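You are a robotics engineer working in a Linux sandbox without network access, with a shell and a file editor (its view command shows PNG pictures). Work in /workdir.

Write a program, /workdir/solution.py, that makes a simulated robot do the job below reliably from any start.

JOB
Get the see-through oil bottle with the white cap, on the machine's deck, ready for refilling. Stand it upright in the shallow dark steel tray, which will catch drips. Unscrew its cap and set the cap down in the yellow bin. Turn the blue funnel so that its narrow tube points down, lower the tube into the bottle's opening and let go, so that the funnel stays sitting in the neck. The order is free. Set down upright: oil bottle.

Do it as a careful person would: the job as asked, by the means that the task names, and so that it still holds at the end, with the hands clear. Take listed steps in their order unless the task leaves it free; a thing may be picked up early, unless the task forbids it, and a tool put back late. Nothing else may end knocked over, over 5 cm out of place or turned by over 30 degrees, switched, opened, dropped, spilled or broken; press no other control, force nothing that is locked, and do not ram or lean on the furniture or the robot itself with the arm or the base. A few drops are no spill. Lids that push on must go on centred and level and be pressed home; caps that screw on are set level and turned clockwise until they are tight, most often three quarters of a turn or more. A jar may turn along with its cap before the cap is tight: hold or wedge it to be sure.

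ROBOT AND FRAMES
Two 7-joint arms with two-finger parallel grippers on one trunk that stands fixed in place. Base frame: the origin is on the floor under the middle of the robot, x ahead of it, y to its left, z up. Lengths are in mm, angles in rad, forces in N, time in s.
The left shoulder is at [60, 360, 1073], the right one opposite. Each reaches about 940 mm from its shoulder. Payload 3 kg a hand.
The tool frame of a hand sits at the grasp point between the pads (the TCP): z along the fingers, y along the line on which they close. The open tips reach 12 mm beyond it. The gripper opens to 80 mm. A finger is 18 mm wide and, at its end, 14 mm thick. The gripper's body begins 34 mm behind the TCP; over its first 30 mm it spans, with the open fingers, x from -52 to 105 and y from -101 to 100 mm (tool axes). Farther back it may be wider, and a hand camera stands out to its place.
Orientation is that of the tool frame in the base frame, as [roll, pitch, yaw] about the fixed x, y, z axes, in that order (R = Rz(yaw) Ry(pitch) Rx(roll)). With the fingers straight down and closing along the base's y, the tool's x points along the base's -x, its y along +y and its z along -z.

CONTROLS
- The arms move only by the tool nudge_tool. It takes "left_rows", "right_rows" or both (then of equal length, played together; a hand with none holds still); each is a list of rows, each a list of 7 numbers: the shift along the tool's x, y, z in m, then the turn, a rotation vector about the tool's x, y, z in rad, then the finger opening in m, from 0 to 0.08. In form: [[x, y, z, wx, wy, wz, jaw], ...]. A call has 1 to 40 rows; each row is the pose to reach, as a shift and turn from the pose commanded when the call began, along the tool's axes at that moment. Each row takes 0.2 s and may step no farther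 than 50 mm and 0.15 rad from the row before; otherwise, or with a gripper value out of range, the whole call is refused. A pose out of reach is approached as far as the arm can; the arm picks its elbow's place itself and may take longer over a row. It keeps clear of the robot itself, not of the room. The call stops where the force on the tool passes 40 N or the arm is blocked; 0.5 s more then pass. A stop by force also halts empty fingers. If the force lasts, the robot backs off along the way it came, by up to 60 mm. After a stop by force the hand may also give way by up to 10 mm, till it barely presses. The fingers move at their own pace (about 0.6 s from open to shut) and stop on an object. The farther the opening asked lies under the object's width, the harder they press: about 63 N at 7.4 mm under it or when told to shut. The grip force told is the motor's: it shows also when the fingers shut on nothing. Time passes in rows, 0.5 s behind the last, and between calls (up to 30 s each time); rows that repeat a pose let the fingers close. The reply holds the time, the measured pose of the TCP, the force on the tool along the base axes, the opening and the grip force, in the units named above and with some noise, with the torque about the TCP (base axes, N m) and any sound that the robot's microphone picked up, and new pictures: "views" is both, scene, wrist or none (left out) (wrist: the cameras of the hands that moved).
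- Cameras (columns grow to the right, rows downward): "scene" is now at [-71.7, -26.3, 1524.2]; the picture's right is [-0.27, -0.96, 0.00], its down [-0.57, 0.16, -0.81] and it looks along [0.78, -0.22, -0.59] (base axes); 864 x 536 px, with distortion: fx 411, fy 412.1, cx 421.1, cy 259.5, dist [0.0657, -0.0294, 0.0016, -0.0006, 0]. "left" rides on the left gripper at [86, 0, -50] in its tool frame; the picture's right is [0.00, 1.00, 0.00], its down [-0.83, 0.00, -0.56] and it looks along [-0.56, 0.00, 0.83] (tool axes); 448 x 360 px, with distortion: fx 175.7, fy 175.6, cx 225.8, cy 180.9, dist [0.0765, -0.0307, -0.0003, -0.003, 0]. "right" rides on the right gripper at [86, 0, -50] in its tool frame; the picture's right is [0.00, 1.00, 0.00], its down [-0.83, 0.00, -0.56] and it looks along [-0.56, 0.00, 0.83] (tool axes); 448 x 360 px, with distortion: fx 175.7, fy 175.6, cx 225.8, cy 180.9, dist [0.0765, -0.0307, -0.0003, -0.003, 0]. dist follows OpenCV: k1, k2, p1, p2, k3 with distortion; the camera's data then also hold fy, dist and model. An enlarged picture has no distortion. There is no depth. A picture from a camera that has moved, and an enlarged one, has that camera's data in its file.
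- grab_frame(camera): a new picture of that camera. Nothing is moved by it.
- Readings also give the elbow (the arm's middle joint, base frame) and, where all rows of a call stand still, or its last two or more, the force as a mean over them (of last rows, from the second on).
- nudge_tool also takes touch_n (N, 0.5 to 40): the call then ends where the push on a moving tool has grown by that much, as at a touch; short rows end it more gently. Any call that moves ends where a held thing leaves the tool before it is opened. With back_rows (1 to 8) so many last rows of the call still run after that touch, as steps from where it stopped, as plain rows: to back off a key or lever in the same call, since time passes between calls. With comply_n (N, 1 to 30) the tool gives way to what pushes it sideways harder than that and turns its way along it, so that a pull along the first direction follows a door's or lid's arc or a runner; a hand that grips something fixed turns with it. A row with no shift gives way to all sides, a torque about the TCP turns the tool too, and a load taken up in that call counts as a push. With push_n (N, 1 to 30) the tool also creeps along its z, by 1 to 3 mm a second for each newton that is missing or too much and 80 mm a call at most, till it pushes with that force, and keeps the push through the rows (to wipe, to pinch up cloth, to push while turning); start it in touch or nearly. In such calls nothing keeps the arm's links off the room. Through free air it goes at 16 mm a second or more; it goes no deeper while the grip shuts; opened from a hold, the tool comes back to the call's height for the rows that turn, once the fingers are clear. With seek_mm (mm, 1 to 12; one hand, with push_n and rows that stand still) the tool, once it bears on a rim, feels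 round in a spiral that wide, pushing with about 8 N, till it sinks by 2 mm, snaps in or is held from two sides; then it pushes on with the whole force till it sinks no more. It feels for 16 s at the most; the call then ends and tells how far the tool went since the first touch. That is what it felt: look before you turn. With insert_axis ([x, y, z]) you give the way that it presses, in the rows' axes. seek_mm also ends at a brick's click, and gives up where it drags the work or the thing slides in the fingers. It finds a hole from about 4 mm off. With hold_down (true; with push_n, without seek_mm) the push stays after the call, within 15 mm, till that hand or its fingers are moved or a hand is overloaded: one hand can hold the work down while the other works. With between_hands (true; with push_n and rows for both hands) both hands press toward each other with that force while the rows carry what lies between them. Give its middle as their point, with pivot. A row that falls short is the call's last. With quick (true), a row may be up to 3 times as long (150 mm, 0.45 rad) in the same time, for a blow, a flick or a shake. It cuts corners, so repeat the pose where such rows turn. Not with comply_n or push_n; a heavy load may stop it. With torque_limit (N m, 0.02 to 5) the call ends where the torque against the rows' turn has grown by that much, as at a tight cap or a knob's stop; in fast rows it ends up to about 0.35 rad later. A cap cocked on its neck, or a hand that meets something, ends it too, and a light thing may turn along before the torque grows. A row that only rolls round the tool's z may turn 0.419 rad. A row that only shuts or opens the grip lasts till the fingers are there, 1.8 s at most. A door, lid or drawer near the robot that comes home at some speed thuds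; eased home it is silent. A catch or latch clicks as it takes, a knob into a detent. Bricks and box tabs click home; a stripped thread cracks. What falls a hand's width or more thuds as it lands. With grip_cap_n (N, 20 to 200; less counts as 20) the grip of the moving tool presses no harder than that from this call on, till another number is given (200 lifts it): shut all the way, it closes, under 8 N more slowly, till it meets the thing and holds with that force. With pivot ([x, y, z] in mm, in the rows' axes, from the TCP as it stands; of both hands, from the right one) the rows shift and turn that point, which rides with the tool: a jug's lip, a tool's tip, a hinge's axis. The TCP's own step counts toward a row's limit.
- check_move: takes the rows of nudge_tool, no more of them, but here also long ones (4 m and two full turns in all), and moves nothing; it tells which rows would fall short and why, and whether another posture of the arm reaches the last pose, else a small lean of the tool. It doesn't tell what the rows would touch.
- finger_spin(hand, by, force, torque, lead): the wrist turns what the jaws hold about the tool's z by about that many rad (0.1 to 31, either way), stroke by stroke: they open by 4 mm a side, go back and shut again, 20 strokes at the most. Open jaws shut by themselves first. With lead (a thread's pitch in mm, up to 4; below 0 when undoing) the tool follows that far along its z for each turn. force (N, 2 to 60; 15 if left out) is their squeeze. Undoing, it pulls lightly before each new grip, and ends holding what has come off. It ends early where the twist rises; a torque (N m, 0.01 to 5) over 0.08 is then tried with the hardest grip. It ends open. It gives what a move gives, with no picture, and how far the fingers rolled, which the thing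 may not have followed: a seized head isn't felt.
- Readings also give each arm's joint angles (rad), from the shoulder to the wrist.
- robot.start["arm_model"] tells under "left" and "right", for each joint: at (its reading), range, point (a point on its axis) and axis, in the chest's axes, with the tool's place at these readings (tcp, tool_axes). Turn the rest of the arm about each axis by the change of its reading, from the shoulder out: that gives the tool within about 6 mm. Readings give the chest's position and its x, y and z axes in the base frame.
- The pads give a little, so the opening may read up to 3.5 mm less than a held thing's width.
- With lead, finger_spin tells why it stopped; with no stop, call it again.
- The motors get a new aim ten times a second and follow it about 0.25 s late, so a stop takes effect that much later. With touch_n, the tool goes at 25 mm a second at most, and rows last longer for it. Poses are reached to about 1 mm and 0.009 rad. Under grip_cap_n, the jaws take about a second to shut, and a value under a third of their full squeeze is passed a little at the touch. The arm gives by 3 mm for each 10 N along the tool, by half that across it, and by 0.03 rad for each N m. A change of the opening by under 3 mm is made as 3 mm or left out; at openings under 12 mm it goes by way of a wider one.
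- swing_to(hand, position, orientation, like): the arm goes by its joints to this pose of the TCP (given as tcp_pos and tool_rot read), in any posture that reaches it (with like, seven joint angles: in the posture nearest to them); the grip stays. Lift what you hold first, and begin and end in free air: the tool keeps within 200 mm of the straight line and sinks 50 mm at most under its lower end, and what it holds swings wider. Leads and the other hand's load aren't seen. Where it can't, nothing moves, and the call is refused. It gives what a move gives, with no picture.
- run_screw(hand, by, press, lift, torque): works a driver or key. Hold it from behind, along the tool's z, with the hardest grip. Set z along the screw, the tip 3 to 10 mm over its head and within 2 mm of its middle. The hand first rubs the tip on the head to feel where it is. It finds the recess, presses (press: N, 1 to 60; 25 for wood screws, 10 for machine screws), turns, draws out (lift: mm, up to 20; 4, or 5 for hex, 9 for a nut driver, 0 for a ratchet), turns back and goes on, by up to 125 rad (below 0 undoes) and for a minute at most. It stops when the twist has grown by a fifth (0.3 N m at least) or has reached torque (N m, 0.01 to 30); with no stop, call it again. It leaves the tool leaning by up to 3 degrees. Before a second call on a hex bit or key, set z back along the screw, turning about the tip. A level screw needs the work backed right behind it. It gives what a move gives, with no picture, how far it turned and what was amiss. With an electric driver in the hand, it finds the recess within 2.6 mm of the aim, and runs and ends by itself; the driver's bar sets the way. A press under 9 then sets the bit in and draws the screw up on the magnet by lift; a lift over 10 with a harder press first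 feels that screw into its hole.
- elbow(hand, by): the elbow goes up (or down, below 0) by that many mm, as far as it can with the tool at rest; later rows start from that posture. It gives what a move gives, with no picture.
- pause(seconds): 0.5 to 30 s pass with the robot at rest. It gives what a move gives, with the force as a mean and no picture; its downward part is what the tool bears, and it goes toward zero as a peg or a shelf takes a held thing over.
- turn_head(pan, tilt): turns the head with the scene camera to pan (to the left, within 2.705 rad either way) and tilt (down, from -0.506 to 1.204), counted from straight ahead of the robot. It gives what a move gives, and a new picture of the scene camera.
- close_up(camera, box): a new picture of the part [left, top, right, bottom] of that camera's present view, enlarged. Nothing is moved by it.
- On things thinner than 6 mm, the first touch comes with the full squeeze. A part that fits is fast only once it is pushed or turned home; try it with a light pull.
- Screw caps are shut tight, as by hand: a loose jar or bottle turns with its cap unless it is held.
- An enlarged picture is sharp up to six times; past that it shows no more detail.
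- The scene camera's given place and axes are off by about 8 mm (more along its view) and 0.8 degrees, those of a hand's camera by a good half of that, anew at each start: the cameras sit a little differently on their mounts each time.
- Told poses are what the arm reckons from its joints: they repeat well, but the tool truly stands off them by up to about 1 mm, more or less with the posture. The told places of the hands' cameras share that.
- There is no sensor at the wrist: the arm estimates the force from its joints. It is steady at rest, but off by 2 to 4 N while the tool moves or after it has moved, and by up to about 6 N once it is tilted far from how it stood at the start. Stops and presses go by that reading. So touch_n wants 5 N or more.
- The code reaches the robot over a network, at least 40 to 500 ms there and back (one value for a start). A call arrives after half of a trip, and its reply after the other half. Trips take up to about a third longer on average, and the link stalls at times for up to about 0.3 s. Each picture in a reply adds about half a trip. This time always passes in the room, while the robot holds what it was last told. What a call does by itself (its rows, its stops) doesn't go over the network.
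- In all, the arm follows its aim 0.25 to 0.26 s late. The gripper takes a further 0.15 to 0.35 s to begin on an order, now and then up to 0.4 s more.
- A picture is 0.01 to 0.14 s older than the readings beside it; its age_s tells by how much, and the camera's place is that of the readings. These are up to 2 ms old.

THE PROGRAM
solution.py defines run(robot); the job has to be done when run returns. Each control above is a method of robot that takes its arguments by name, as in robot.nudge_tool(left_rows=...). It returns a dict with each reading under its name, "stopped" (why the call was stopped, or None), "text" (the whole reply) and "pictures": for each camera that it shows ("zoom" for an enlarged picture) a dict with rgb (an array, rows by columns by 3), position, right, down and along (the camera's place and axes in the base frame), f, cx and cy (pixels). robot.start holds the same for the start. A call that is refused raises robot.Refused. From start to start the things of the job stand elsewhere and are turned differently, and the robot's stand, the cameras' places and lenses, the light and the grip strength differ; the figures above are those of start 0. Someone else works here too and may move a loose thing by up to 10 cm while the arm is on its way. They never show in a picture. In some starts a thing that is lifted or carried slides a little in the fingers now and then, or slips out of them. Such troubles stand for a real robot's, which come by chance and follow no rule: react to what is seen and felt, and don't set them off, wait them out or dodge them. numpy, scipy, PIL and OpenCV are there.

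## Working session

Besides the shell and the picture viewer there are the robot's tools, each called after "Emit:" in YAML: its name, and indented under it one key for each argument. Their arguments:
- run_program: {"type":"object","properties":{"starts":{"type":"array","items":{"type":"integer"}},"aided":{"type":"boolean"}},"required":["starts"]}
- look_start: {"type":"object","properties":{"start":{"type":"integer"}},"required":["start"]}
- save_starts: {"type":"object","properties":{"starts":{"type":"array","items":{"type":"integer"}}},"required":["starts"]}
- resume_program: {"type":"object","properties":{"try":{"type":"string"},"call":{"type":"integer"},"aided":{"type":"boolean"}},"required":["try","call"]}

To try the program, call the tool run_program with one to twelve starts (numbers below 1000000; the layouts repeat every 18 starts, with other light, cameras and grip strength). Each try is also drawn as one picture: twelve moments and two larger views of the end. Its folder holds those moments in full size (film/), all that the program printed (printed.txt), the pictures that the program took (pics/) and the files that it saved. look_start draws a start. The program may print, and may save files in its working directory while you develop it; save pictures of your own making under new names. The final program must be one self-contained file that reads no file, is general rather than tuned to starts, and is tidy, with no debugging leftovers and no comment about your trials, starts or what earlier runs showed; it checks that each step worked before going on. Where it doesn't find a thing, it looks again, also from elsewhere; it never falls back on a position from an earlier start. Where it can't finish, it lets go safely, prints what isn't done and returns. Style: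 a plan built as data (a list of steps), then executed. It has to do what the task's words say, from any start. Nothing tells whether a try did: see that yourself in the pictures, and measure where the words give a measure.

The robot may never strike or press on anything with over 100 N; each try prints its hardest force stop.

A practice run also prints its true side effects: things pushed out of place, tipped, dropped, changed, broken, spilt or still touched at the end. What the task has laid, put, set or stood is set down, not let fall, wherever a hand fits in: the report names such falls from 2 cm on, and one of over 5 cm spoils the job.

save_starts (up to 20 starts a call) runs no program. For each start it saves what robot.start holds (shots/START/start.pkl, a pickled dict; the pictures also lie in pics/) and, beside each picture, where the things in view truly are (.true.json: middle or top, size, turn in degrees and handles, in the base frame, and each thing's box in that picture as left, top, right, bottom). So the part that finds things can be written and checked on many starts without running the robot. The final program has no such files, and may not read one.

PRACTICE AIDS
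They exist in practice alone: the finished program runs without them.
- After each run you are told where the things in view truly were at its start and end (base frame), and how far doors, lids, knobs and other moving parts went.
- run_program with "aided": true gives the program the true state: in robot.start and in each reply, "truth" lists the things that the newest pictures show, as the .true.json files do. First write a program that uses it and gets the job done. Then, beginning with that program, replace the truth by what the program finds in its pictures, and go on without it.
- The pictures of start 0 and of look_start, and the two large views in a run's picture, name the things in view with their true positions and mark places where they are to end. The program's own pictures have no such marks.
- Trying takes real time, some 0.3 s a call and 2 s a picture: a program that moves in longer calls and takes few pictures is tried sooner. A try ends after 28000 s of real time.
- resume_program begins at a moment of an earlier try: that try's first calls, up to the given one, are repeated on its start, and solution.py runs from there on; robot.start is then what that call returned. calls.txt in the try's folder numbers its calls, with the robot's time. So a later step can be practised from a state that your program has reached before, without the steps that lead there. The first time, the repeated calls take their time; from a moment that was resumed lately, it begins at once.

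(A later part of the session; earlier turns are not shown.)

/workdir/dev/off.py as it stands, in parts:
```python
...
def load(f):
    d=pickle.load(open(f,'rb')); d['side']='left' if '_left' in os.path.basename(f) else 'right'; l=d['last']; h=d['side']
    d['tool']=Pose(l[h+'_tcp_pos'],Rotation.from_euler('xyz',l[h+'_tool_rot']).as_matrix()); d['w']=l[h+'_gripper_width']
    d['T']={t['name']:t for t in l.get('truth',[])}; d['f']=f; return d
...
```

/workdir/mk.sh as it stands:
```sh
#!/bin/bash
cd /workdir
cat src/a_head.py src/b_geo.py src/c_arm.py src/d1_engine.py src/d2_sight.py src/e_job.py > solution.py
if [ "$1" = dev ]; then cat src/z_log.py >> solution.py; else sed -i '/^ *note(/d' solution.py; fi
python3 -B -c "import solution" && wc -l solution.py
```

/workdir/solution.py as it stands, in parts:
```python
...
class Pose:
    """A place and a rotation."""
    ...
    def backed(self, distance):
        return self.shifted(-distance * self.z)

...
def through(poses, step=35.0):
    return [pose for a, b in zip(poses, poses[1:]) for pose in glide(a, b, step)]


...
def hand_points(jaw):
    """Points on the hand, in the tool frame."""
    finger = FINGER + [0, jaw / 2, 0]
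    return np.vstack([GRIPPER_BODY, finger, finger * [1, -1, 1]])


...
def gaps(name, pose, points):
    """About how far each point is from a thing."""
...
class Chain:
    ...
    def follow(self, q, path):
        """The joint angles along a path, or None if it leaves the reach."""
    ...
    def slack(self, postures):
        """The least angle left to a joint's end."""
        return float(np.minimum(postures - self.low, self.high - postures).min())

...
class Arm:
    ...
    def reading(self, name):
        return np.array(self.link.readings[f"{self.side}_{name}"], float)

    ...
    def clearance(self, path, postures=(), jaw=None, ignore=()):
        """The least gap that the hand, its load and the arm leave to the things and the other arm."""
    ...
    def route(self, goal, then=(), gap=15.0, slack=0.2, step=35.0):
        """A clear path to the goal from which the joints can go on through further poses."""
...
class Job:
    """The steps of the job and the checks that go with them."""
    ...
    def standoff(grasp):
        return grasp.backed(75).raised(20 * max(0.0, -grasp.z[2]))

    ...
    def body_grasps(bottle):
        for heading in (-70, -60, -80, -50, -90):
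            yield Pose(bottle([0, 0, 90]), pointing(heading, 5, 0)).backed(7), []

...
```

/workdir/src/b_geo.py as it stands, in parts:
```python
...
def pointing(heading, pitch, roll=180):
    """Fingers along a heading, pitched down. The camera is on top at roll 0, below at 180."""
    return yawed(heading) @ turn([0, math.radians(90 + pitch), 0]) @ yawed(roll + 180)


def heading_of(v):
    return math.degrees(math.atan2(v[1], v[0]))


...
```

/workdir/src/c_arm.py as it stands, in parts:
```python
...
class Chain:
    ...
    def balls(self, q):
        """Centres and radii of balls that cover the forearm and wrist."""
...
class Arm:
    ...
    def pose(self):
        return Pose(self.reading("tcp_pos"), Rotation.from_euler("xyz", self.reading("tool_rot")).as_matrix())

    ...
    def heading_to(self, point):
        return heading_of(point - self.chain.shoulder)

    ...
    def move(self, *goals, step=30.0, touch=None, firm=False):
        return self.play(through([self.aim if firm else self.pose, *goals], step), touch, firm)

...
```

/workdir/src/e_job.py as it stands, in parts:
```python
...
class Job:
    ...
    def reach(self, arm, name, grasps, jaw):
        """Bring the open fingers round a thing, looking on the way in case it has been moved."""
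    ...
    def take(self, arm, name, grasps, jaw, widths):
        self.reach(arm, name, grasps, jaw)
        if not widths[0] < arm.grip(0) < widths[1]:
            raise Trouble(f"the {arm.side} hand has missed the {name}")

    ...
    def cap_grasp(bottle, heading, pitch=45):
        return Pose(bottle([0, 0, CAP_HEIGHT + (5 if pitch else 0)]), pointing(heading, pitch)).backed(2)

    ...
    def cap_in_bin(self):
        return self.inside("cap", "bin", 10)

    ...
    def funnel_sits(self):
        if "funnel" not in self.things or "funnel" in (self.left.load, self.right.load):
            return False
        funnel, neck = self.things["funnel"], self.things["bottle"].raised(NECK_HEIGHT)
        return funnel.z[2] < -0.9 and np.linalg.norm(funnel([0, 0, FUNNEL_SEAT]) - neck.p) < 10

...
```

```bash
cd /workdir && cat src/e_job.py
```

```text
# ---------------------------------------------------------------- the job

# Where the hands go to look over the deck: the side, the tool's place, its heading and its pitch.
VIEWS = [("right", (690, -400, 1250), 0, 86), ("right", (690, -130, 1250), 0, 86), ("left", (690, 170, 1250), 0, 86),
         ("right", (640, -280, 1200), -10, 70), ("left", (620, 300, 1220), -30, 70),
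         ("right", (780, -330, 1230), 10, 90), ("left", (780, 60, 1230), -20, 90)]


class Job:
    """The steps of the job and the checks that go with them."""

    def __init__(self, robot):
        self.link = Link(robot)
        self.things = {}
        self.left, self.right = (Arm(self.link, side, self.things) for side in ("left", "right"))
        self.left.other, self.right.other = self.right, self.left
        self.sight = Sight(self.link, self.things)
        self.uncalibrated = [self.right, self.left]
        self.capped = True

    # ------------------------------------------------------------ looking

    def park(self, arm):
        if not arm.load:
            arm.go(Pose([560, -400 * arm.chain.inward, 1250], pointing(0, 80)))

    def view(self, *arms):
        return [self.sight.picture(arm) for arm in arms]

    def survey(self, *names):
        """Find things anywhere on the deck, from more and more places till all are found."""
        missing, pictures = list(names), []
        for count, (side, place, heading, pitch) in enumerate(VIEWS, 1):
            arm = getattr(self, side)
            if not arm.load and arm.try_go(Pose(place, pointing(heading, pitch))):
                pictures += self.view(arm)
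                if count >= 3 or missing == ["machine"]:
                    missing = [name for name in missing if not self.sight.find(pictures, name)]
            if not missing:
                return
        raise Trouble("cannot find the " + " or the ".join(missing))

    def look(self, arm, name):
        """Update a thing's pose with a hand's camera; tell whether it was seen."""
        holder = next((hand for hand in (self.left, self.right) if hand.load == name), None)
        if not holder:
            return self.sight.check(self.view(arm), name)
        seen = self.sight.track(self.view(*{arm, holder}), name, holder.pose)
        holder.hold(name)
        return seen

    def unmoved(self, arm, name, limit):
        """Look at a thing and tell whether it is still where it was."""
        before = self.things[name]
        if not self.look(arm, name):
            raise Trouble(f"the {name} is not to be seen")
        after = self.things[name]
        turned = abs(np.cross(before.x, after.x)[2]) if name in BOXES else 0
        return before.distance(after) + 150 * turned < limit

    def watch(self, arm, point, distance, angles):
        """Aim the arm's camera at a point, by the first heading, slope and roll that it can."""
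        for heading, slope, roll in angles:
            camera = Pose(point, pointing(heading, slope, roll) @ yawed(90)).backed(distance)
            path = arm.route(camera @ arm.mount.inverse())
            if path:
                return arm.play(path)
        raise Trouble(f"the {arm.side} hand finds no place to look from")

    def calibrate(self, arm):
        """Hold the fingers in front of the plain housing, to learn where the camera sits."""
        places = [(0, 0), (100, 0), (200, -15)] if arm is self.right else [(300, -30), (270, -25), (330, -35)]
        for aside, heading in places:
            R = pointing(heading, 45)
            if arm.try_go(Pose(self.things["machine"]([-320, aside, 310]) - R @ arm.mount.p, R)):
                if self.sight.calibrate(arm):
                    return self.uncalibrated.remove(arm)
        raise Trouble(f"cannot make out the {arm.side} fingers")

    def lost(self):
        """The things that the job needs but has no pose for."""
        return [name for name in ("machine", "tray", "bin", "bottle", "funnel", "cap")
                if name not in self.things and not (name == "cap" and self.capped)]

    def find_things(self):
        self.park(self.left)
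        if self.uncalibrated:
            self.survey("machine")
            for arm in list(self.uncalibrated):
                self.calibrate(arm)
                self.park(arm)
            self.survey("machine", *self.lost())
        else:
            self.survey(*self.lost())

    def things_found(self):
        return not self.uncalibrated and not self.lost()

    # ------------------------------------------------------------ gripping

    @staticmethod
    def standoff(grasp):
        return grasp.backed(75).raised(20 * max(0.0, -grasp.z[2]))

    def choose(self, arm, name, grasps, jaw):
        """The first grasp that the arm can get to and go on from."""
        for grasp, onward in grasps(self.things[name]):
            standoff = self.standoff(grasp)
            if arm.clearance(through([standoff, grasp.backed(40), grasp], 15), jaw=jaw, ignore=[name]) > 8:
                if arm.route(standoff, [grasp, *onward], slack=0.3) or arm.pose.distance(standoff) < 20:
                    return grasp, onward
        raise Trouble(f"the {arm.side} hand has no room to grip the {name}")

    def reach(self, arm, name, grasps, jaw):
        """Bring the open fingers round a thing, looking on the way in case it has been moved."""
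        arm.jaw = jaw
        for _ in range(5):
            grasp, onward = self.choose(arm, name, grasps, jaw)
            arm.go(self.standoff(grasp), [grasp, *onward])
            if self.unmoved(arm, name, 15):
                grasp = min((pose for pose, _ in grasps(self.things[name])), key=grasp.angle)
                if arm.pose.angle(grasp) < 0.2:
                    touched = arm.move(grasp.backed(40), grasp, step=6, touch=10)
                    if not touched and self.unmoved(arm, name, 6):
                        return
                    arm.move(grasp.backed(40), self.standoff(grasp), step=10)
        raise Trouble(f"the {arm.side} hand cannot get to the {name}")

    def take(self, arm, name, grasps, jaw, widths):
        self.reach(arm, name, grasps, jaw)
        if not widths[0] < arm.grip(0) < widths[1]:
            raise Trouble(f"the {arm.side} hand has missed the {name}")

    def pick_up(self, name, grasps, jaw, widths):
        arm = self.right
        if arm.load != name:
            self.take(arm, name, grasps, jaw, widths)
            arm.hold(name)
            arm.move(arm.pose.raised(20), step=7)

    def inside(self, name, box, margin):
        """Whether a thing has been let go within a box."""
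        return (name in self.things and name not in (self.left.load, self.right.load)
                and outside_box(box, self.things[box].inverse()(self.things[name].p)) < -margin)

    # ------------------------------------------------------------ the bottle

    @staticmethod
    def cap_grasp(bottle, heading, pitch=45):
        return Pose(bottle([0, 0, CAP_HEIGHT + (5 if pitch else 0)]), pointing(heading, pitch)).backed(2)

    def cap_grasps(self, bottle):
        ahead = self.right.heading_to(bottle.p)
        for pitch, aside in product((45, 30), (0, -15, 15, -30, 30, 45)):
            grasp = self.cap_grasp(bottle, ahead + aside, pitch)
            yield grasp, [self.right.lifted(grasp, 1130)]

    @staticmethod
    def body_grasps(bottle):
        for heading in (-70, -60, -80, -50, -90):
            yield Pose(bottle([0, 0, 90]), pointing(heading, 5, 0)).backed(7), []

    def work_spot(self):
        """Where in the tray both hands can work on the bottle."""
        tray = self.things["tray"]
        spots = [tray([x, y, BOX_FLOOR]) for x in np.linspace(-45, 45, 7) for y in np.linspace(-95, 95, 13)]

        def cost(spot):
            reach = np.linalg.norm((spot - self.right.chain.shoulder)[:2])
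            crowd = gaps("funnel", self.things["funnel"], spot[None])[0]
            return np.linalg.norm(spot - tray.p) + 5 * max(0, reach - 840) + 2 * max(0, 90 - crowd)

        return min(spots, key=cost)

    def standing_tool(self):
        """The right tool's pose with the bottle standing at the work spot."""
        arm, spot = self.right, self.work_spot()
        R = axes(UP, np.array([1.0, 0, 0]))
        spin = arm.heading_to(spot) - heading_of(arm.carrying(Pose(spot, R)).z)
        return arm.carrying(Pose(spot, yawed(spin) @ R))

    def stand_bottle(self):
        arm = self.right
        self.park(self.left)
        self.pick_up("bottle", self.cap_grasps, jaw=70, widths=(24, 37))
        for _ in range(4):
            goal = self.standing_tool()
            arm.go(goal.raised(55), [goal], step=25)
            if self.unmoved(self.left, "tray", 12):
                break
        self.look(arm, "bottle")
        goal = self.standing_tool()
        arm.move(goal.raised(55), goal.raised(14), step=10)
        arm.move(goal.raised(-8), step=2, touch=5)
        if arm.pose.distance(goal) > 7:
            raise Trouble("the bottle has not met the tray's floor")
        arm.release(46)
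        self.unmoved(arm, "bottle", 6)

    def bottle_stands(self):
        return self.inside("bottle", "tray", 30) and upright(self.things["bottle"])

    def unscrew_cap(self):
        left, right = self.left, self.right
        if right.pose.distance(self.things["bottle"].raised(CAP_HEIGHT)) > 15:
            self.reach(right, "bottle", self.cap_grasps, jaw=60)
        self.take(left, "bottle", self.body_grasps, jaw=80, widths=(64, 76))
        self.unmoved(right, "bottle", 6)
        bottle = self.things["bottle"]
        ahead = right.heading_to(bottle.p)
        stroke = [self.cap_grasp(bottle, ahead + aside) for aside in np.linspace(-18, 36, 10)]
        right.jaw = 46
        right.move(stroke[0])
        for _ in range(14):
            if not 28 < right.grip(0) < 37:
                raise Trouble("the right hand has missed the cap")
            right.play(stroke[1:] + stroke[-1:], firm=True)
            apart = right.pose.p[2] - left.pose.p[2]
            right.play([stroke[-1].raised(7)] * 3, firm=True)
            if right.pose.p[2] - left.pose.p[2] - apart > 4.5:
                break
            right.play(stroke[-1:], firm=True)
            right.grip(46)
            right.move(*stroke[::-1])
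        else:
            raise Trouble("the cap does not come off")
        self.capped = False
        self.sight.looks["bottle"] = OPEN_BOTTLE
        self.things["cap"] = bottle.raised(CAP_HEIGHT + 9)
        right.hold("cap")
        right.move(stroke[-1].raised(30), step=5, firm=True)
        right.move(right.lifted(right.pose, 1140))
        left.grip(80)
        left.move(left.pose.backed(75), step=10)
        self.unmoved(left, "bottle", 6)
        left.go(Pose([640, 300, 1200], pointing(-45, 50, 90)))

    def cap_off(self):
        return not self.capped

    # ------------------------------------------------------------ the cap

    def bin_poses(self):
        """Tool poses in the bin's frame that bring the cap near its floor, the lowest first."""
        arm, box = self.right, self.things["bin"]
        points = np.vstack([hand_points(40), hand_points(50)[len(GRIPPER_BODY):], arm.inhand(rings(CAP))])
        places = np.array(list(product(range(-72, 73, 6), range(-54, 55, 6), [0])), np.float32)
        face = self.things["machine"].p[0] + HOUSING_X
        ahead, found = arm.heading_to(box.p), []
        for aside, lean, dip in product(range(-105, 106, 15), range(-20, 41, 10), range(-30, 31, 10)):
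            R = pointing(ahead + aside, 90 - lean) @ turn([math.radians(dip), 0, 0])
            reach = box(places + [0, 0, 130]) - 207 * R[:, 2] - arm.chain.shoulder
            along = reach @ R[:, 2]
            near = places[(np.hypot(along, np.sqrt((reach ** 2).sum(1) - along ** 2) - 88) < 715)
                          & (box(places)[:, 0] + (points @ R[0]).max() < face - 10)]
            if len(near):
                R = box.R.T @ R
                local = (points @ R.T).astype(np.float32)
                local = local[local[:, 2] < 90]
                over_wall = abs(outside_box("bin", near[:, None] + local) + 3) < 8
                heights = (np.where(over_wall, BOXES["bin"][2] + 3, BOX_FLOOR + 3) - local[:, 2]).max(1)
                best = (heights + 0.01 * np.linalg.norm(near, axis=1)).argmin()
                pose = Pose(near[best] + heights[best] * UP, R)
                found.append((pose(arm.inhand.p)[2] + 0.02 * abs(aside), pose))
        return [pose for _, pose in sorted(found, key=lambda entry: entry[0])]

    def bin_cap(self):
        arm = self.right
        for _ in range(4):
            box = self.things["bin"]
            for low in self.bin_poses()[:60]:
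                high = low.raised(115 - low(hand_points(40))[:, 2].min())
                way_in = [box @ high, box @ low]
                entry = arm.lifted(way_in[0], way_in[0].p[2] + 30)
                if arm.clearance(way_in, ignore=["bin"]) > 6 and arm.route(entry, way_in, slack=0.1):
                    break
            else:
                raise Trouble("the right hand cannot reach into the bin")
            arm.go(entry, way_in)
            if self.unmoved(arm, "bin", 8):
                break
        high, low = self.things["bin"] @ high, self.things["bin"] @ low
        arm.move(high)
        arm.move(low, step=5, touch=7)
        if arm.pose.distance(low) > 15:
            raise Trouble("the hand has caught on the bin")
        arm.release(46)
        arm.move(high, step=12)
        self.sight.check(self.view(arm), "cap")
        arm.move(entry)

    def cap_in_bin(self):
        return self.inside("cap", "bin", 10)

    # ------------------------------------------------------------ the funnel

    def tube_grasps(self, funnel):
        ahead = self.right.heading_to(funnel.p)
        for pitch, aside in product((45, 30), (0, -15, 15, -30, 30, -45, 45, 60)):
            grasp = Pose(funnel([0, 0, 100]), pointing(ahead + aside, pitch))
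            yield grasp, [self.right.lifted(grasp, 1100)]

    def rim_grasps(self, funnel):
        """Grasps with the fingers astride the cone's wall, away from the tab."""
        grasps = []
        for around, flip in product(range(60, 301, 15), (-1, 1)):
            out = funnel.R @ yawed(around)[:, 0]
            inward = funnel.z * math.cos(CONE) - out * math.sin(CONE)
            grasps.append(Pose(funnel.p + 56 * out + 12 * inward, axes(inward, flip * np.cross(funnel.z, out))))
        for grasp in sorted(grasps, key=lambda pose: pose.z @ [-0.3, 0.8, 0.5])[:20]:
            seated = self.seated_tool(grasp.inverse() @ funnel)
            yield grasp, [seated.raised(90), seated]

    def seated_tool(self, inhand):
        """The left tool's pose with the funnel sitting in the neck."""
        mouth = self.things["bottle"].p + (NECK_HEIGHT + FUNNEL_SEAT) * UP
        R = axes(-UP, np.array([1.0, 0, 0]))
        R = yawed(-45 - heading_of((R @ inhand.R.T)[:, 2])) @ R
        return Pose(mouth, R) @ inhand.inverse()

    def turn_funnel(self):
        """Take the funnel by its tube, turn it over and pass it to the left hand."""
        left, right = self.left, self.right
        self.pick_up("funnel", self.tube_grasps, jaw=56, widths=(10, 21))
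        R = pointing(60, 15, 0)
        mouth = np.array([self.things["machine"].p[0] - 210, -150, 1130])
        right.go(Pose(mouth - R @ right.inhand.p, R))
        self.unmoved(right, "funnel", 6)
        self.take(left, "funnel", self.rim_grasps, jaw=36, widths=(EMPTY_WIDTH, 8))
        right.release(56)
        left.hold("funnel")
        right.move(right.pose.backed(70))

    def funnel_turned(self):
        return self.left.load == "funnel" or self.funnel_sits()

    def seat_funnel(self):
        left, right = self.left, self.right
        self.unmoved(left, "funnel", 6)
        seated = self.seated_tool(left.inhand)
        left.go(seated.raised(90), [seated])
        neck = self.things["bottle"].raised(NECK_HEIGHT).p
        self.watch(right, neck, 330, product((60, 75, 45, 30), (30, 40), (0, 180)))
        for _ in range(5):
            pictures = self.view(left, right)
            if not (self.sight.check(pictures, "bottle") and self.sight.track(pictures, "funnel", left.pose)):
                raise Trouble("the bottle and the funnel are not both to be seen")
            left.hold("funnel")
            seated = self.seated_tool(left.inhand)
            if left.pose.distance(seated.raised(78)) < 2.5 and left.pose.angle(seated) < 0.03:
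                break
            left.move(seated.raised(78), step=15)
        left.move(seated.raised(-6), step=3, touch=5)
        if left.pose.distance(seated) > 8:
            left.move(seated.raised(90), step=8)
            raise Trouble("the tube has not gone into the neck")
        pads = left.pose
        left.release(24)
        left.move(pads.backed(70), step=10)
        if not self.sight.track(self.view(left, right), "funnel", pads):
            del self.things["funnel"]

    def funnel_sits(self):
        if "funnel" not in self.things or "funnel" in (self.left.load, self.right.load):
            return False
        funnel, neck = self.things["funnel"], self.things["bottle"].raised(NECK_HEIGHT)
        return funnel.z[2] < -0.9 and np.linalg.norm(funnel([0, 0, FUNNEL_SEAT]) - neck.p) < 10

    # ------------------------------------------------------------ hands off

    def clear_hands(self):
        """Open the hands that carry nothing and draw them back."""
        for arm in (self.right, self.left):
            if not arm.load:
                arm.grip(min(80, max(24, arm.width + 14)))
                if arm.clearance([arm.pose]) < 30 or arm.pose.p[2] < 1100:
                    arm.move(arm.pose.backed(70), step=10)
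        for arm in (self.right, self.left):
            self.park(arm)

    def hands_clear(self):
        return all(arm.clearance([arm.pose]) > 100 for arm in (self.left, self.right))

    def recover(self):
        """After trouble, take nothing on the deck for granted."""
        self.clear_hands()
        keep = ["machine", self.left.load, self.right.load]
        keep += ["cap"] * self.cap_in_bin() + ["funnel"] * ("bottle" in self.things and self.funnel_sits())
        self.survey(*(name for name in self.things if name not in keep))


# Each step: what it is to bring about, how, and the check that it has.
PLAN = [
    ("find the things", Job.find_things, Job.things_found),
    ("stand the bottle in the tray", Job.stand_bottle, Job.bottle_stands),
    ("unscrew the cap", Job.unscrew_cap, Job.cap_off),
    ("set the cap down in the bin", Job.bin_cap, Job.cap_in_bin),
    ("turn the funnel over", Job.turn_funnel, Job.funnel_turned),
    ("seat the funnel in the neck", Job.seat_funnel, Job.funnel_sits),
    ("clear the hands", Job.clear_hands, Job.hands_clear),
]


def run(robot):
    job = Job(robot)
    for _ in range(12):
        step = next((step for step in PLAN if not step[2](job)), None)
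        if step is None:
            print("Done.")
            return
        try:
            note('== ' + step[0])
            step[1](job)
        except Trouble as trouble:
            print(f"Could not {step[0]}: {trouble}.")
            note('TROUBLE', trouble)
            try:
                job.recover()
            except Trouble as trouble:
                print('recover:', trouble)
                return
```

```bash
cd /workdir && cat src/z_log.py; ls runs/015_start8; cat runs/015_start8/log.txt
```

```text
import pickle as _pickle, time as _time
np.set_printoptions(precision=1,suppress=True,linewidth=200)
_NAMES={'bottle':'lube oil bottle','cap':'lube oil bottle cap','funnel':'funnel','tray':'purge tray','bin':'yellow regrind bin'}
_f=[None]
def note(*a):
    if _f[0] is None: _f[0]=open('log.txt','w')
    print(*a,file=_f[0],flush=True)
_call=Link.call
def _logged(s,control,**a):
    rep=_call(s,control,**a)
    s.n=getattr(s,'n',0)+1
    l=s.readings
    if control=='nudge_tool':
        h='left' if 'left_rows' in a else 'right'
        extra=[x for x in rep['text'].split('\n') if not x.startswith(('left_','right_','clock','chest','head pan','left joints allow','right joints allow'))]
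        note(f"{s.n} {h[0]} t{l['clock']} n{len(a[h+'_rows'])} {l[h+'_tcp_pos']} F{l[h+'_contact_force']} w{l[h+'_gripper_width']}/{l[h+'_grasp_force']} q{np.round(l[h+'_joint angles'],2).tolist()}".replace(', ',' '),*( ['>>',*[e[:200] for e in extra]] if extra else []))
    seen=s.__dict__.setdefault('seen',{})
    for t in rep.get('truth') or []:
        if 'tilt' in t:
            o=seen.get(t['name'])
            if o is None or np.linalg.norm(np.subtract(o['centre'],t['centre']))>2.5 or abs(o['tilt']-t['tilt'])>2:
                note('      *',t['name'],t['centre'],t['yaw'],t['tilt'])
            seen[t['name']]=t
    if control in('grab_frame','close_up'):
        last={k:v for k,v in l.items() if k not in('pictures','arm_model','text')}
        _pickle.dump({'pic':list(rep['pictures'].values())[0],'last':last},open(f"v{s.n:03d}_{a['camera']}{'_zoom'*(control=='close_up')}.pkl",'wb'))
    return rep
Link.call=_logged
_accept=Sight.accept
def _acc(s,pictures,name,fits):
    ok=_accept(s,pictures,name,fits); fits=sorted(fits,key=lambda f:-f[0]); t=s.link.seen.get(_NAMES.get(name)); err=''
    if fits:
        q,p=fits[0]; p=s.things[name] if ok else p
        second=max([a for a,b in fits if b.distance(p)>15],default=0); tilt=math.degrees(math.acos(np.clip(p.z[2],-1,1)))
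        if t:
            c=p({'bottle':[0,0,99],'funnel':[10,0,62.5],'cap':[0,0,0],'tray':[0,0,20],'bin':[0,0,50]}[name])
            err=f"err {c-t['centre']} dtilt {tilt-t['tilt']:.1f}"+(' BAD' if ok and np.linalg.norm(c-t['centre'])>6 else '')
        note(f"   {s.link.n} see {name} x{len(pictures)} {'ok' if ok else 'NO'} q{q:.2f}/{second:.2f} n{len(fits)} {p.p} tilt {tilt:.1f} yaw {heading_of(p.x):.0f} {err}")
    return ok
Sight.accept=_acc
_cal=Sight.calibrate
_bf=best_fit
def best_fit(*a):
    r=_bf(*a); note('   cal',round(r[0],2),r[1].p); return r
def _dump(job):
    _pickle.dump(dict(things={k:(v.p,v.R) for k,v in job.things.items()},capped=job.capped,arms={a.side:dict(mount=(a.mount.p,a.mount.R),load=a.load,inhand=a.inhand and (a.inhand.p,a.inhand.R),jaw=a.jaw) for a in (job.left,job.right)},readings={k:v for k,v in job.link.readings.items() if k!='truth'}),open(f"s{getattr(job.link,'n',0):03d}.pkl",'wb'))
def _wrap(f):
    def g(job):
        _dump(job); t=_time.process_time()
        try: return f(job)
        except Trouble: _dump(job); raise
        finally: note('cpu',round(_time.process_time()-t,1))
    return g
PLAN=[(a,_wrap(b),*c) for a,b,*c in PLAN]
calls.txt
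film
film.png
log.txt
pics
printed.txt
s000.pkl
s019.pkl
s033.pkl
solution.py
v003_right.pkl
v006_right_zoom.pkl
v011_left_zoom.pkl
v015_right.pkl
v017_right.pkl
v019_left.pkl
v022_right.pkl
v024_right.pkl
v028_left.pkl
v029_right.pkl
v033_right.pkl
== find the things
1 l t2.4 n8 [560.0 400.3 1250.3] F[-1.1 1.3 0.5] w80.0/0.0 q[0.07 -0.29 -0.13 1.97 -0.03 1.29 -0.06]
      * lube oil bottle [909.0, -129.0, 959.0] -6.0 0
      * purge tray [790.0, 150.0, 880.0] 0.0 0
      * yellow regrind bin [805.0, -499.0, 910.0] -74.0 0
      * funnel [760.0, -70.0, 922.0] -90.0 0
      * lube oil bottle cap [909.0, -129.0, 1053.0] -6.0 0
      * work gloves [768.0, 448.0, 873.0] -85.0 0
2 r t4.7 n6 [690.1 -400.3 1250.3] F[1.2 -0.1 -0.7] w80.0/0.1 q[-0.03 0.21 -0.04 1.35 0.02 1.52 -0.07]
   3 see machine x1 ok q0.93/0.64 n5 [ 963.8 -334.4  860. ] tilt 0.0 yaw 0 
4 r t7.9 n6 [740.4 -334.2 1195.4] F[2.0 -0.1 -0.6] w80.0/0.0 q[0.04 0.04 -0.0 2.02 -0.11 0.3 0.13]
5 r t10.6 n4 [740.5 -334.1 1195.3] F[1.9 0.3 -0.8] w0.0/51.3 q[0.04 0.04 -0.0 2.02 -0.1 0.3 0.13]
7 r t13.8 n4 [740.5 -334.0 1195.3] F[1.9 0.3 -0.9] w79.6/0.0 q[0.04 0.04 -0.0 2.02 -0.1 0.3 0.13]
   cal 0.65 [-6.3  2.6  3.5]
8 r t16.9 n6 [559.8 -401.0 1250.1] F[0.6 0.8 0.3] w79.6/0.1 q[-0.01 -0.29 -0.07 1.98 -0.0 1.28 -0.08]
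9 l t21.7 n15 [728.6 -81.8 1196.0] F[-3.1 -0.3 1.8] w80.0/0.0 q[0.46 0.42 0.15 1.48 -0.21 0.46 0.19]
10 l t25.1 n4 [728.5 -82.9 1196.3] F[-2.5 -0.7 1.7] w0.0/47.8 q[0.46 0.42 0.15 1.48 -0.21 0.46 0.2]
12 l t28.4 n4 [728.5 -82.9 1196.2] F[-2.6 -0.6 1.7] w79.6/0.0 q[0.46 0.42 0.15 1.48 -0.21 0.46 0.2]
   cal 0.7 [-2.3 -0.3 -2.4]
13 l t32.9 n15 [559.5 400.4 1248.9] F[1.6 -1.1 2.4] w79.6/0.1 q[0.04 -0.3 -0.11 1.98 -0.01 1.28 -0.07]
14 r t34.8 n4 [689.7 -399.0 1249.7] F[2.1 0.7 -0.1] w79.6/0.0 q[-0.0 0.21 -0.07 1.35 0.02 1.51 -0.08]
16 r t38.1 n8 [690.9 -130.5 1251.0] F[2.6 0.4 0.7] w79.6/0.1 q[0.29 0.39 0.09 1.09 -0.06 1.6 0.37]
18 l t41.7 n8 [690.8 170.4 1249.6] F[0.2 0.0 3.2] w79.6/0.1 q[0.22 0.32 0.1 1.19 -0.06 1.56 0.32]
   19 see machine x3 ok q0.85/0.70 n15 [ 962.6 -330.7  860. ] tilt 0.0 yaw 0 
   19 see tray x3 ok q0.96/0.60 n15 [790.7 149.1 860.1] tilt 0.0 yaw -0 err [ 0.7 -0.9  0.1] dtilt 0.0
   19 see bin x3 ok q0.87/0.40 n15 [ 806.7 -502.   860.4] tilt 0.0 yaw 105 err [ 1.7 -3.   0.4] dtilt 0.0
   19 see bottle x3 ok q0.97/0.35 n15 [ 910.  -130.1  860.4] tilt 0.0 yaw 0 err [ 1.  -1.1  0.4] dtilt 0.0
   19 see funnel x3 ok q0.86/0.26 n15 [761.7 -59.8 860.1] tilt 0.0 yaw -90 err [1.7 0.2 0.6] dtilt 0.0
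cpu 46.9
== stand the bottle in the tray
20 l t75.0 n8 [560.4 400.3 1249.1] F[0.4 -0.4 1.1] w79.6/0.0 q[0.02 -0.29 -0.09 1.98 -0.01 1.28 -0.07]
21 r t77.9 n7 [857.2 -144.5 1127.9] F[0.9 0.8 1.0] w69.6/0.1 q[0.19 0.55 0.09 1.46 -0.11 0.35 0.08]
   22 see bottle x1 ok q1.01/0.00 n1 [ 910.3 -128.6  860.6] tilt 0.0 yaw 0 err [1.3 0.4 0.6] dtilt 0.0
23 r t83.1 n15 [909.1 -129.4 1060.2] F[0.4 2.5 1.4] w69.6/0.0 q[0.21 0.82 0.08 1.18 -0.11 0.36 0.06]
   24 see bottle x1 ok q0.98/0.00 n1 [ 909.  -129.2  861.2] tilt 0.0 yaw 0 err [-0.  -0.2  1.2] dtilt 0.0
25 r t86.2 n4 [909.1 -129.4 1059.6] F[0.6 2.7 1.3] w32.4/68.0 q[0.21 0.82 0.08 1.18 -0.11 0.36 0.06]
26 r t87.8 n3 [909.3 -129.2 1079.1] F[0.2 1.2 -3.4] w32.4/68.2 q[0.21 0.8 0.08 1.16 -0.11 0.4 0.06]
      * lube oil bottle [909.0, -129.0, 978.0] -6.0 0
      * lube oil bottle cap [909.0, -129.0, 1073.0] -6.0 0
27 r t92.2 n16 [745.5 117.3 1118.6] F[1.1 1.0 -4.1] w32.4/68.2 q[0.47 0.6 0.17 1.42 -0.19 0.35 0.11]
      * lube oil bottle [745.0, 119.0, 1018.0] 13.0 1
      * lube oil bottle cap [745.0, 117.0, 1113.0] 13.0 1
   28 see tray x1 ok q0.88/0.00 n1 [793.8 146.7 860.1] tilt 0.0 yaw 1 err [ 3.8 -3.3  0.1] dtilt 0.0
   29 see bottle x1 ok q0.85/0.00 n1 [747.2 121.5 919.5] tilt 1.8 yaw 18 err [ 0.5 -0.1  0.4] dtilt 0.8
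30 r t96.1 n6 [750.6 114.3 1077.3] F[-0.4 1.3 -2.9] w32.4/68.2 q[0.48 0.65 0.16 1.42 -0.21 0.33 0.11]
      * lube oil bottle [749.0, 111.0, 976.0] 12.0 2
      * lube oil bottle cap [750.0, 114.0, 1071.0] 12.0 2
31 r t99.1 n12 [751.8 114.7 1064.5] F[-1.2 1.7 -1.6] w32.4/68.2 q[0.47 0.66 0.16 1.43 -0.21 0.3 0.11] >> stopped in row 10 (right hand): the force on the tool changed by as much as was asked; the commanded pose now lies on the row's line, as far along as the tool got
      * lube oil bottle [750.0, 112.0, 964.0] 11.0 2
      * lube oil bottle cap [752.0, 114.0, 1058.0] 11.0 2
32 r t101.1 n4 [751.8 114.7 1064.5] F[-1.3 1.6 1.4] w46.4/0.0 q[0.47 0.66 0.16 1.43 -0.21 0.3 0.11]
      * lube oil bottle [748.0, 110.0, 963.0] 11.0 0
      * lube oil bottle cap [748.0, 110.0, 1057.0] 11.0 0
   33 see bottle x1 ok q0.90/0.00 n1 [749.1 110.9 864.8] tilt 0.3 yaw 18 err [1.5 0.6 0.8] dtilt 0.3
cpu 0.5
== unscrew the cap
cpu 0.1
TROUBLE the left hand has no room to grip the bottle
34 r t104.1 n4 [751.8 114.7 1064.5] F[-1.2 1.6 1.4] w60.4/0.0 q[0.47 0.66 0.16 1.43 -0.21 0.3 0.11]
35 r t106.5 n7 [711.5 86.9 1115.0] F[0.4 1.1 1.3] w60.4/0.0 q[0.43 0.45 0.18 1.65 -0.18 0.3 0.11]
36 l t108.3 n4 [560.6 400.7 1249.4] F[-0.3 -1.0 3.3] w79.6/0.0 q[0.02 -0.29 -0.09 1.97 -0.01 1.28 -0.06]
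37 r t112.6 n16 [560.0 -400.0 1250.5] F[1.2 1.0 -0.2] w60.4/0.1 q[-0.04 -0.3 -0.04 1.98 0.0 1.28 -0.08]
38 l t113.8 n1 [559.2 400.1 1250.0] F[1.2 -2.3 1.6] w79.6/0.2 q[0.02 -0.3 -0.09 1.98 -0.02 1.29 -0.07]
```

```bash
cd /workdir && cat dev/off.py && cat > dev/st.py <<'EOF'
"""load a state dump into a Job with a fake robot"""
import pickle, sys, numpy as np
sys.path.insert(0,'/workdir')
import solution as S
from solution import *
class Fake:
    class Refused(Exception): pass
    def __init__(s,start): s.start=start
def job_from(path):
    d=pickle.load(open(path,'rb'))
    import os
    d0=pickle.load(open(os.path.join(os.path.dirname(path),'s000.pkl'),'rb'))
    job=S.Job(Fake(d0['readings']))
    job.link.readings.update(d['readings'])
    job.things.update({k:Pose(*v) for k,v in d['things'].items()})
    job.capped=d['capped']
    for a in (job.left,job.right):
        e=d['arms'][a.side]; a.mount=Pose(*e['mount']); a.load=e['load']; a.inhand=e['inhand'] and Pose(*e['inhand']); a.jaw=e['jaw']; a.aim=a.pose
    job.uncalibrated=[]
    return job
EOF
cat > /tmp/t1.py <<'EOF'
import sys; sys.path.insert(0,'/workdir/dev')
from st import *
for r in ('015_start8','015_start1'):
    import glob
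    f=sorted(glob.glob(f'/workdir/runs/{r}/s0*.pkl'))[-1]
    job=job_from(f); arm=job.left; arm.jaw=80
    print(f, {k:v.p for k,v in job.things.items()})
    for grasp,onward in job.body_grasps(job.things['bottle']):
        so=job.standoff(grasp)
        path=through([so,grasp.backed(40),grasp],15)
        c=arm.clearance(path,jaw=80,ignore=['bottle'])
        pts=np.vstack([p(hand_points(80)) for p in path])
        print(round(c,1),{n:round(gaps(n,p,pts).min(),1) for n,p in job.things.items()}, 'route',bool(arm.route(so,[grasp],slack=.3)),bool(arm.route(so,[grasp],slack=.1)), 'at goal',arm.clearance([so]))
        post=arm.chain.follow(arm.reading('joint angles'),through([arm.pose,so,grasp]))
        if post: print('   slack',arm.chain.slack(post),post[-1], 'armgap',arm.clearance([so],post[::2]))
EOF
cd /tmp && python3 -B t1.py
```

```text
import sys,pickle,glob,time,os
for f in ('a_head','b_geo','c_arm','d1_engine','d2_sight'): exec(open(f'/workdir/src/{f}.py').read())
np.set_printoptions(precision=2,suppress=True,linewidth=200)
NAMES={'bottle':'lube oil bottle','cap':'lube oil bottle cap','funnel':'funnel','tray':'purge tray','bin':'yellow regrind bin'}
I=Pose([0,0,0]); CAMERA_PLACE=np.array([86.,0,-50])
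def load(f):
    d=pickle.load(open(f,'rb')); d['side']='left' if '_left' in os.path.basename(f) else 'right'; l=d['last']; h=d['side']
    d['tool']=Pose(l[h+'_tcp_pos'],Rotation.from_euler('xyz',l[h+'_tool_rot']).as_matrix()); d['w']=l[h+'_gripper_width']
    d['T']={t['name']:t for t in l.get('truth',[])}; d['f']=f; return d
def true_pose(name,d):
    if name=='machine':
        x,y={'8':(958,-330),'0':(1058,-330),'1':(958,-380),'2':(1008,-330),'3':(958,-380),'4':(1008,-330),'5':(1008,-330)}[os.path.dirname(d['f'])[-1]]; return Pose([x,y,DECK])
    t=d['T'].get(NAMES[name.split()[-1]])
    if not t: return None
    c=np.array(t['centre']); R=yawed(t['yaw'])
    if name=='funnel': c=c-10*R[:,0]
    if name!='cap': c[2]=round(t['foot_top_z'][0])
    return Pose(c,R)
def draw(pic,parts,pose,label='',im=None,col=(0,255,0)):
    if im is None: im=cv2.resize(np.clip(pic.rgb*1.3,0,255).astype(np.uint8)[:,:,::-1],None,fx=2,fy=2,interpolation=cv2.INTER_CUBIC)
    if pose is not None:
        P,N=pic.outline(parts,pose)
        if len(P):
            px=pic.pixels(pose(P)); s=pic.sample(pic.clear,px)
            for p,v in zip(px,s):
                if abs(p).max()<3000: cv2.circle(im,tuple(int(round(2*a+0.5)) for a in p),1,col if v>0.5 else (0,0,255),-1)
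    cv2.putText(im,label,(5,22),0,0.7,(0,255,255),2)
    return im
def sheet(ims,out,cols=2,scale=1):
    ims=[cv2.resize(i,(int(896*scale),int(720*scale)),interpolation=cv2.INTER_AREA) for i in ims]
    while len(ims)%cols: ims.append(ims[0]*0)
    cv2.imwrite(out,np.vstack([np.hstack(ims[k:k+cols]) for k in range(0,len(ims),cols)]))


def hand_blinds(tool,w): return [tool(p) for p in fingers(w,1.5)+[block((-20,24),(-90,90),(-40,-33),pitch=30)]]

def nominal(d):
    p=d['pic']; return Pose(CAMERA_PLACE,d['tool'].R.T@np.column_stack([p['right'],p['down'],p['along']]))
a_=math.radians(34.2); NOM=Pose(CAMERA_PLACE,np.array([[0,1,0],[-math.cos(a_),0,-math.sin(a_)],[-math.sin(a_),0,math.cos(a_)]]).T)
def calib(d,rot=.006):
    pic=Picture(d['pic'],I); parts=[NOM.inverse()(p) for p in fingers(d['w'])]
    res=[fit([pic],'fingers',parts,Pose([x,y,0]),[4,4,4,rot,rot,rot],5) for x in (-4,4) for y in (-4,4)]
    q,pose=max(res,key=lambda r:r[0]); return NOM@pose.inverse(),q,draw(pic,parts,pose)
def mounts(run,tag='cal0'):
    return {side:calib(load(glob.glob(f'{run}/v*_{tag}_fingers_{side}_zoom.pkl')[0]))[:2] for side in ('left','right')}

/workdir/runs/015_start8/s033.pkl {'machine': array([ 962.6, -330.7,  860. ]), 'tray': array([793.8, 146.7, 860.1]), 'bin': array([ 806.7, -502. ,  860.4]), 'bottle': array([749.1, 110.9, 864.8]), 'funnel': array([761.7, -59.8, 860.1])}
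-6.6 {'machine': np.float64(47.7), 'tray': np.float64(12.0), 'bin': np.float64(491.8), 'bottle': np.float64(3.5), 'funnel': np.float64(128.8)} route True True at goal 15.97419545239893
   slack 0.8643600372054783 [0.1 0.6 0.  1.8 1.9 1.2 0.7] armgap 15.97419545239893
-5.6 {'machine': np.float64(47.7), 'tray': np.float64(9.2), 'bin': np.float64(482.6), 'bottle': np.float64(3.5), 'funnel': np.float64(121.0)} route True True at goal 15.975038425627192
   slack 0.7740782835576425 [0.2 0.6 0.  1.9 2.1 1.1 0.6] armgap 15.975038425627192
-7.2 {'machine': np.float64(47.7), 'tray': np.float64(20.7), 'bin': np.float64(491.0), 'bottle': np.float64(3.5), 'funnel': np.float64(134.9)} route True True at goal 21.455379692174446
   slack 0.9565270237621761 [0.1 0.7 0.  1.7 1.7 1.3 0.8] armgap 21.455379692174446
-5.5 {'machine': np.float64(47.7), 'tray': np.float64(7.9), 'bin': np.float64(474.1), 'bottle': np.float64(3.5), 'funnel': np.float64(113.4)} route False False at goal 10.830385901879009
   slack 0.5383239728581461 [ 0.2  0.5 -0.   1.9  2.3  1.   0.5] armgap 10.830385901879009
-5.8 {'machine': np.float64(47.7), 'tray': np.float64(29.9), 'bin': np.float64(481.9), 'bottle': np.float64(3.5), 'funnel': np.float64(136.0)} route True True at goal 22.874344848998046
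   slack 0.9156076024614135 [0.  0.8 0.1 1.5 1.5 1.4 0.8] armgap 22.874344848998046
/workdir/runs/015_start1/s033.pkl {'machine': array([ 958.4, -382.5,  860. ]), 'tray': array([743.4,  79.8, 860. ]), 'bin': array([ 840. , -491.6,  860.4]), 'bottle': array([745.2,  79.2, 863.8]), 'funnel': array([ 677.4, -174.1,  859.9])}
-4.5 {'machine': np.float64(46.7), 'tray': np.float64(10.1), 'bin': np.float64(429.2), 'bottle': np.float64(3.5), 'funnel': np.float64(190.1)} route True True at goal 20.951802462003368
   slack 0.8567794385700847 [ 0.2  0.6 -0.   1.8  1.9  1.2  0.7] armgap 20.951802462003368
-4.3 {'machine': np.float64(46.7), 'tray': np.float64(10.8), 'bin': np.float64(438.4), 'bottle': np.float64(3.5), 'funnel': np.float64(183.6)} route True True at goal 15.15018532191156
   slack 0.7147593946371429 [ 0.3  0.6 -0.   1.9  2.1  1.1  0.6] armgap 15.15018532191156
-3.9 {'machine': np.float64(46.7), 'tray': np.float64(9.9), 'bin': np.float64(420.5), 'bottle': np.float64(3.5), 'funnel': np.float64(197.4)} route True True at goal 27.975421536949256
   slack 0.9490031474638592 [0.1 0.7 0.  1.7 1.7 1.3 0.8] armgap 27.975421536949256
-5.3 {'machine': np.float64(46.7), 'tray': np.float64(11.5), 'bin': np.float64(434.5), 'bottle': np.float64(3.5), 'funnel': np.float64(178.3)} route False False at goal 12.716264431416732
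   slack 0.47635539649569747 [ 0.3  0.6 -0.1  1.9  2.4  1.   0.5] armgap 12.716264431416732
-2.8 {'machine': np.float64(46.7), 'tray': np.float64(10.0), 'bin': np.float64(412.7), 'bottle': np.float64(3.5), 'funnel': np.float64(205.2)} route True True at goal 32.40524505246849
   slack 0.9183523505562213 [0.1 0.8 0.  1.5 1.6 1.4 0.8] armgap 32.40524505246849
```

```bash
cd /workdir && grep -n "def unscrew" -A42 src_old/e_job.py | head -80; cat > /tmp/t1.py <<'EOF'
import sys; sys.path.insert(0,'/workdir/dev')
from st import *
for r in ('015_start8',):
    import glob
    f=sorted(glob.glob(f'/workdir/runs/{r}/s0*.pkl'))[-1]
    job=job_from(f); arm=job.left; arm.jaw=80
    o=job.right
    print(o.pose.p,heading_of(o.pose.z))
    for grasp,onward in job.body_grasps(job.things['bottle']):
        pts=grasp(hand_points(80))
        op=o.pose(hand_points(o.width))
        d,i=cKDTree(op).query(pts); k=d.argmin()
        print(d[k],hand_points(80)[k],hand_points(o.width)[i[k]], [round(float((np.linalg.norm(pts-c,axis=1)-s).min()),1) for c,s in zip(*o.chain.balls(o.reading('joint angles')))])
        for aside in (-18,0,18,36):
            g=job.cap_grasp(job.things['bottle'],o.heading_to(job.things['bottle'].p)+aside)
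            d,i=cKDTree(g(hand_points(46))).query(pts); print('    ',aside,d.min().round(1))
EOF
cd /tmp && python3 -B t1.py
```

```text
143:    def unscrew_cap(self):
144-        left, right = self.left, self.right
145-        left.jaw = 80
146-        bottle = self.things["bottle"]
147-        heading = next((h for h in (-70, -60, -80) if self.can_hold(self.body_grasp(bottle, h))), None)
148-        if heading is None:
149-            raise Trouble("no room to hold the bottle")
150-        hold = self.body_grasp(bottle, heading)
151-        left.go(hold.backed(70), then=[hold])
152-        self.sight.check(left, "bottle")
153-        hold = self.body_grasp(self.things["bottle"], heading)
154-        left.move(hold.backed(50), hold, step=5, touch=10)
155-        left.grip(0)
156-        self.sight.check(right, "bottle")
157-        bottle = self.things["bottle"]
158-        ahead = right.heading_to(bottle.p)
159-        stroke = [self.cap_grasp(bottle, ahead + aside) for aside in np.linspace(-18, 36, 10)]
160-        for count in range(14):
161-            right.move(*([stroke[0]] if count == 0 else stroke[::-1]))
162-            right.grip(0)
163-            right.play(stroke[1:] + stroke[-1:], firm=True)
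164-            apart = right.pose.p[2] - left.pose.p[2]
165-            right.play([stroke[-1].raised(7)] * 3, firm=True)
166-            print('pull', count, right.pose.p[2] - left.pose.p[2] - apart)
167-            if right.pose.p[2] - left.pose.p[2] - apart > 4.5:
168-                break
169-            right.play(stroke[-1:], firm=True)
170-            right.grip(46)
171-        else:
172-            raise Trouble("the cap does not come off")
173-        self.capped = False
174-        right.move(stroke[-1].raised(30), step=5, firm=True)
175-        right.load = "cap", stroke[-1].inverse() @ Pose(bottle([0, 0, CAP_HEIGHT + 2]))
176-        right.move(right.lifted(right.pose, 1140))
177-        left.grip(80)
178-        left.move(hold.backed(70), step=10)
179-        self.sight.check(left, "bottle")
180-        left.go(Pose([640, 300, 1200], pointing(-45, 50, 90)))
181-
182-    def can_hold(self, hold):
183-        left = self.left
184-        return (left.clearance(glide(hold.backed(70), hold, 15), jaw=80, ignore=["bottle"]) > 8
185-                and left.route(hold.backed(70), then=[hold]) is not None)
[ 751.8  114.7 1064.5] 34.78392702749666
3.4401534537171496 [ 97.5  -4.3 -45. ] [ 0.  37.2 12. ] [502.5, 390.5, 282.2, 170.4, 163.1, 285.7, 189.3, 143.5, 92.5]
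     -18 6.5
     0 6.6
     18 8.6
     36 13.1
4.356972785619605 [ 97.5   4.3 -45. ] [ 9.  37.2  2.5] [492.1, 380.1, 272.3, 160.7, 156.9, 278.2, 181.7, 136.1, 85.7]
     -18 6.4
     0 6.4
     18 7.5
     36 8.9
2.8472917135081772 [ 97.5   4.3 -45. ] [ 0.  37.2 12. ] [515.3, 403.1, 294.2, 180.7, 170.7, 295.9, 196.6, 150.5, 98.1]
     -18 6.2
     0 7.3
     18 9.3
     36 19.0
4.51246153834963 [ 97.5  -4.3 -45. ] [ 9.  37.2  2.5] [484.0, 372.4, 264.8, 153.2, 147.7, 269.6, 174.0, 128.4, 78.3]
     -18 2.4
     0 6.7
     18 7.0
     36 8.0
4.223441579911533 [ 97.5  13.  -45. ] [ 0.  37.2 12. ] [529.9, 417.4, 307.6, 187.1, 180.8, 308.0, 203.0, 156.0, 102.6]
     -18 6.2
     0 8.6
     18 14.1
     36 23.9
```

```bash
cd /workdir && python3 - <<'EOF'
import re
p='src/e_job.py'; s=open(p).read()
s=s.replace("yield Pose(bottle([0, 0, 90]), pointing(heading, 5, 0)).backed(7), []","yield Pose(bottle([0, 0, 92]), pointing(heading, 3, 0)).backed(8), []")
s=s.replace("""            self.reach(right, "bottle", self.cap_grasps, jaw=60)
        self.take(left""","""            self.reach(right, "bottle", self.cap_grasps, jaw=60)
        right.move(right.pose.backed(35), step=10)
        self.take(left""")
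s=s.replace("""        right.move(stroke[0])
""","""        right.move(stroke[0].backed(35), stroke[0], step=10)
""")
s=s.replace("""        keep += ["cap"] * self.cap_in_bin() + ["funnel"] * ("bottle" in self.things and self.funnel_sits())""","""        keep += ["cap"] * bool(self.cap_in_bin()) + ["funnel"] * bool("bottle" in self.things and self.funnel_sits())""")
open(p,'w').write(s)
EOF
./mk.sh dev
```

```text
1197 solution.py
```

Emit:
run_program:
  starts: [8,1]
  aided: true

```text
start 8: the program ran to its end; ended at 752 s after 237 calls; force stops 0; side effects: funnel is still touched; picture: runs/016_start8/film.png
truly, at the start (base frame, mm): lube oil bottle middle [909.0, -129.0, 959.0], turned -6.0 degrees; purge tray middle [790.0, 150.0, 880.0], turned 0.0 degrees; yellow regrind bin middle [805.0, -499.0, 910.0], turned -74.0 degrees; funnel middle [760.0, -70.0, 922.0], turned -90.0 degrees; oil bottle top [909.0, -129.0, 864.0], turned -6.0 degrees; lube oil bottle cap middle [909.0, -129.0, 1053.0], turned -6.0 degrees
truly, at the end (base frame, mm): lube oil bottle middle [747.0, 111.0, 963.0], turned 9.0 degrees; purge tray middle [790.0, 150.0, 880.0], turned 0.0 degrees; yellow regrind bin middle [805.0, -499.0, 910.0], turned -74.0 degrees; funnel middle [740.0, 108.0, 1151.0], turned -165.0 degrees; oil bottle top [747.0, 111.0, 868.0], turned 9.0 degrees
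truly, parts that move: injection unit slides from 0 (shut) to 240 (open) mm: 0 at the start, 0 to 0 on the way, 0 at the end
Could not seat the funnel in the neck: the tube has not gone into the neck.
Could not seat the funnel in the neck: the tube has not gone into the neck.
Could not seat the funnel in the neck: the tube has not gone into the neck.
Could not seat the funnel in the neck: the tube has not gone into the neck.
Could not seat the funnel in the neck: the tube has not gone into the neck.
Could not seat the funnel in the neck: the tube has not gone into the neck.
Could not seat the funnel in the neck: the tube has not gone into the neck.

start 1: the program ran to its end; ended at 351 s after 152 calls; force stops 0; side effects: none; picture: runs/016_start1/film.png
truly, at the start (base frame, mm): lube oil bottle middle [880.0, -216.0, 959.0], turned -148.0 degrees; purge tray middle [749.0, 78.0, 880.0], turned -91.0 degrees; yellow regrind bin middle [842.0, -487.0, 910.0], turned -148.0 degrees; funnel middle [678.0, -183.0, 922.0], turned -100.0 degrees; oil bottle top [880.0, -216.0, 864.0], turned -148.0 degrees; lube oil bottle cap middle [880.0, -216.0, 1053.0], turned -148.0 degrees
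truly, at the end (base frame, mm): lube oil bottle middle [745.0, 80.0, 963.0], turned -122.0 degrees; purge tray middle [749.0, 78.0, 880.0], turned -91.0 degrees; yellow regrind bin middle [842.0, -487.0, 910.0], turned -148.0 degrees; funnel middle [678.0, -183.0, 922.0], turned -100.0 degrees; oil bottle top [745.0, 80.0, 868.0], turned -122.0 degrees; lube oil bottle cap middle [859.0, -418.0, 872.0], turned 99.0 degrees; work gloves middle [768.0, 398.0, 873.0], turned -85.0 degrees; injection unit middle [1164.0, -218.0, 1253.0], slid to 0.0 (shut 0.0, open 240.0)
truly, parts that move: injection unit slides from 0 (shut) to 240 (open) mm: 0 at the start, 0 to 0 on the way, 0 at the end
```

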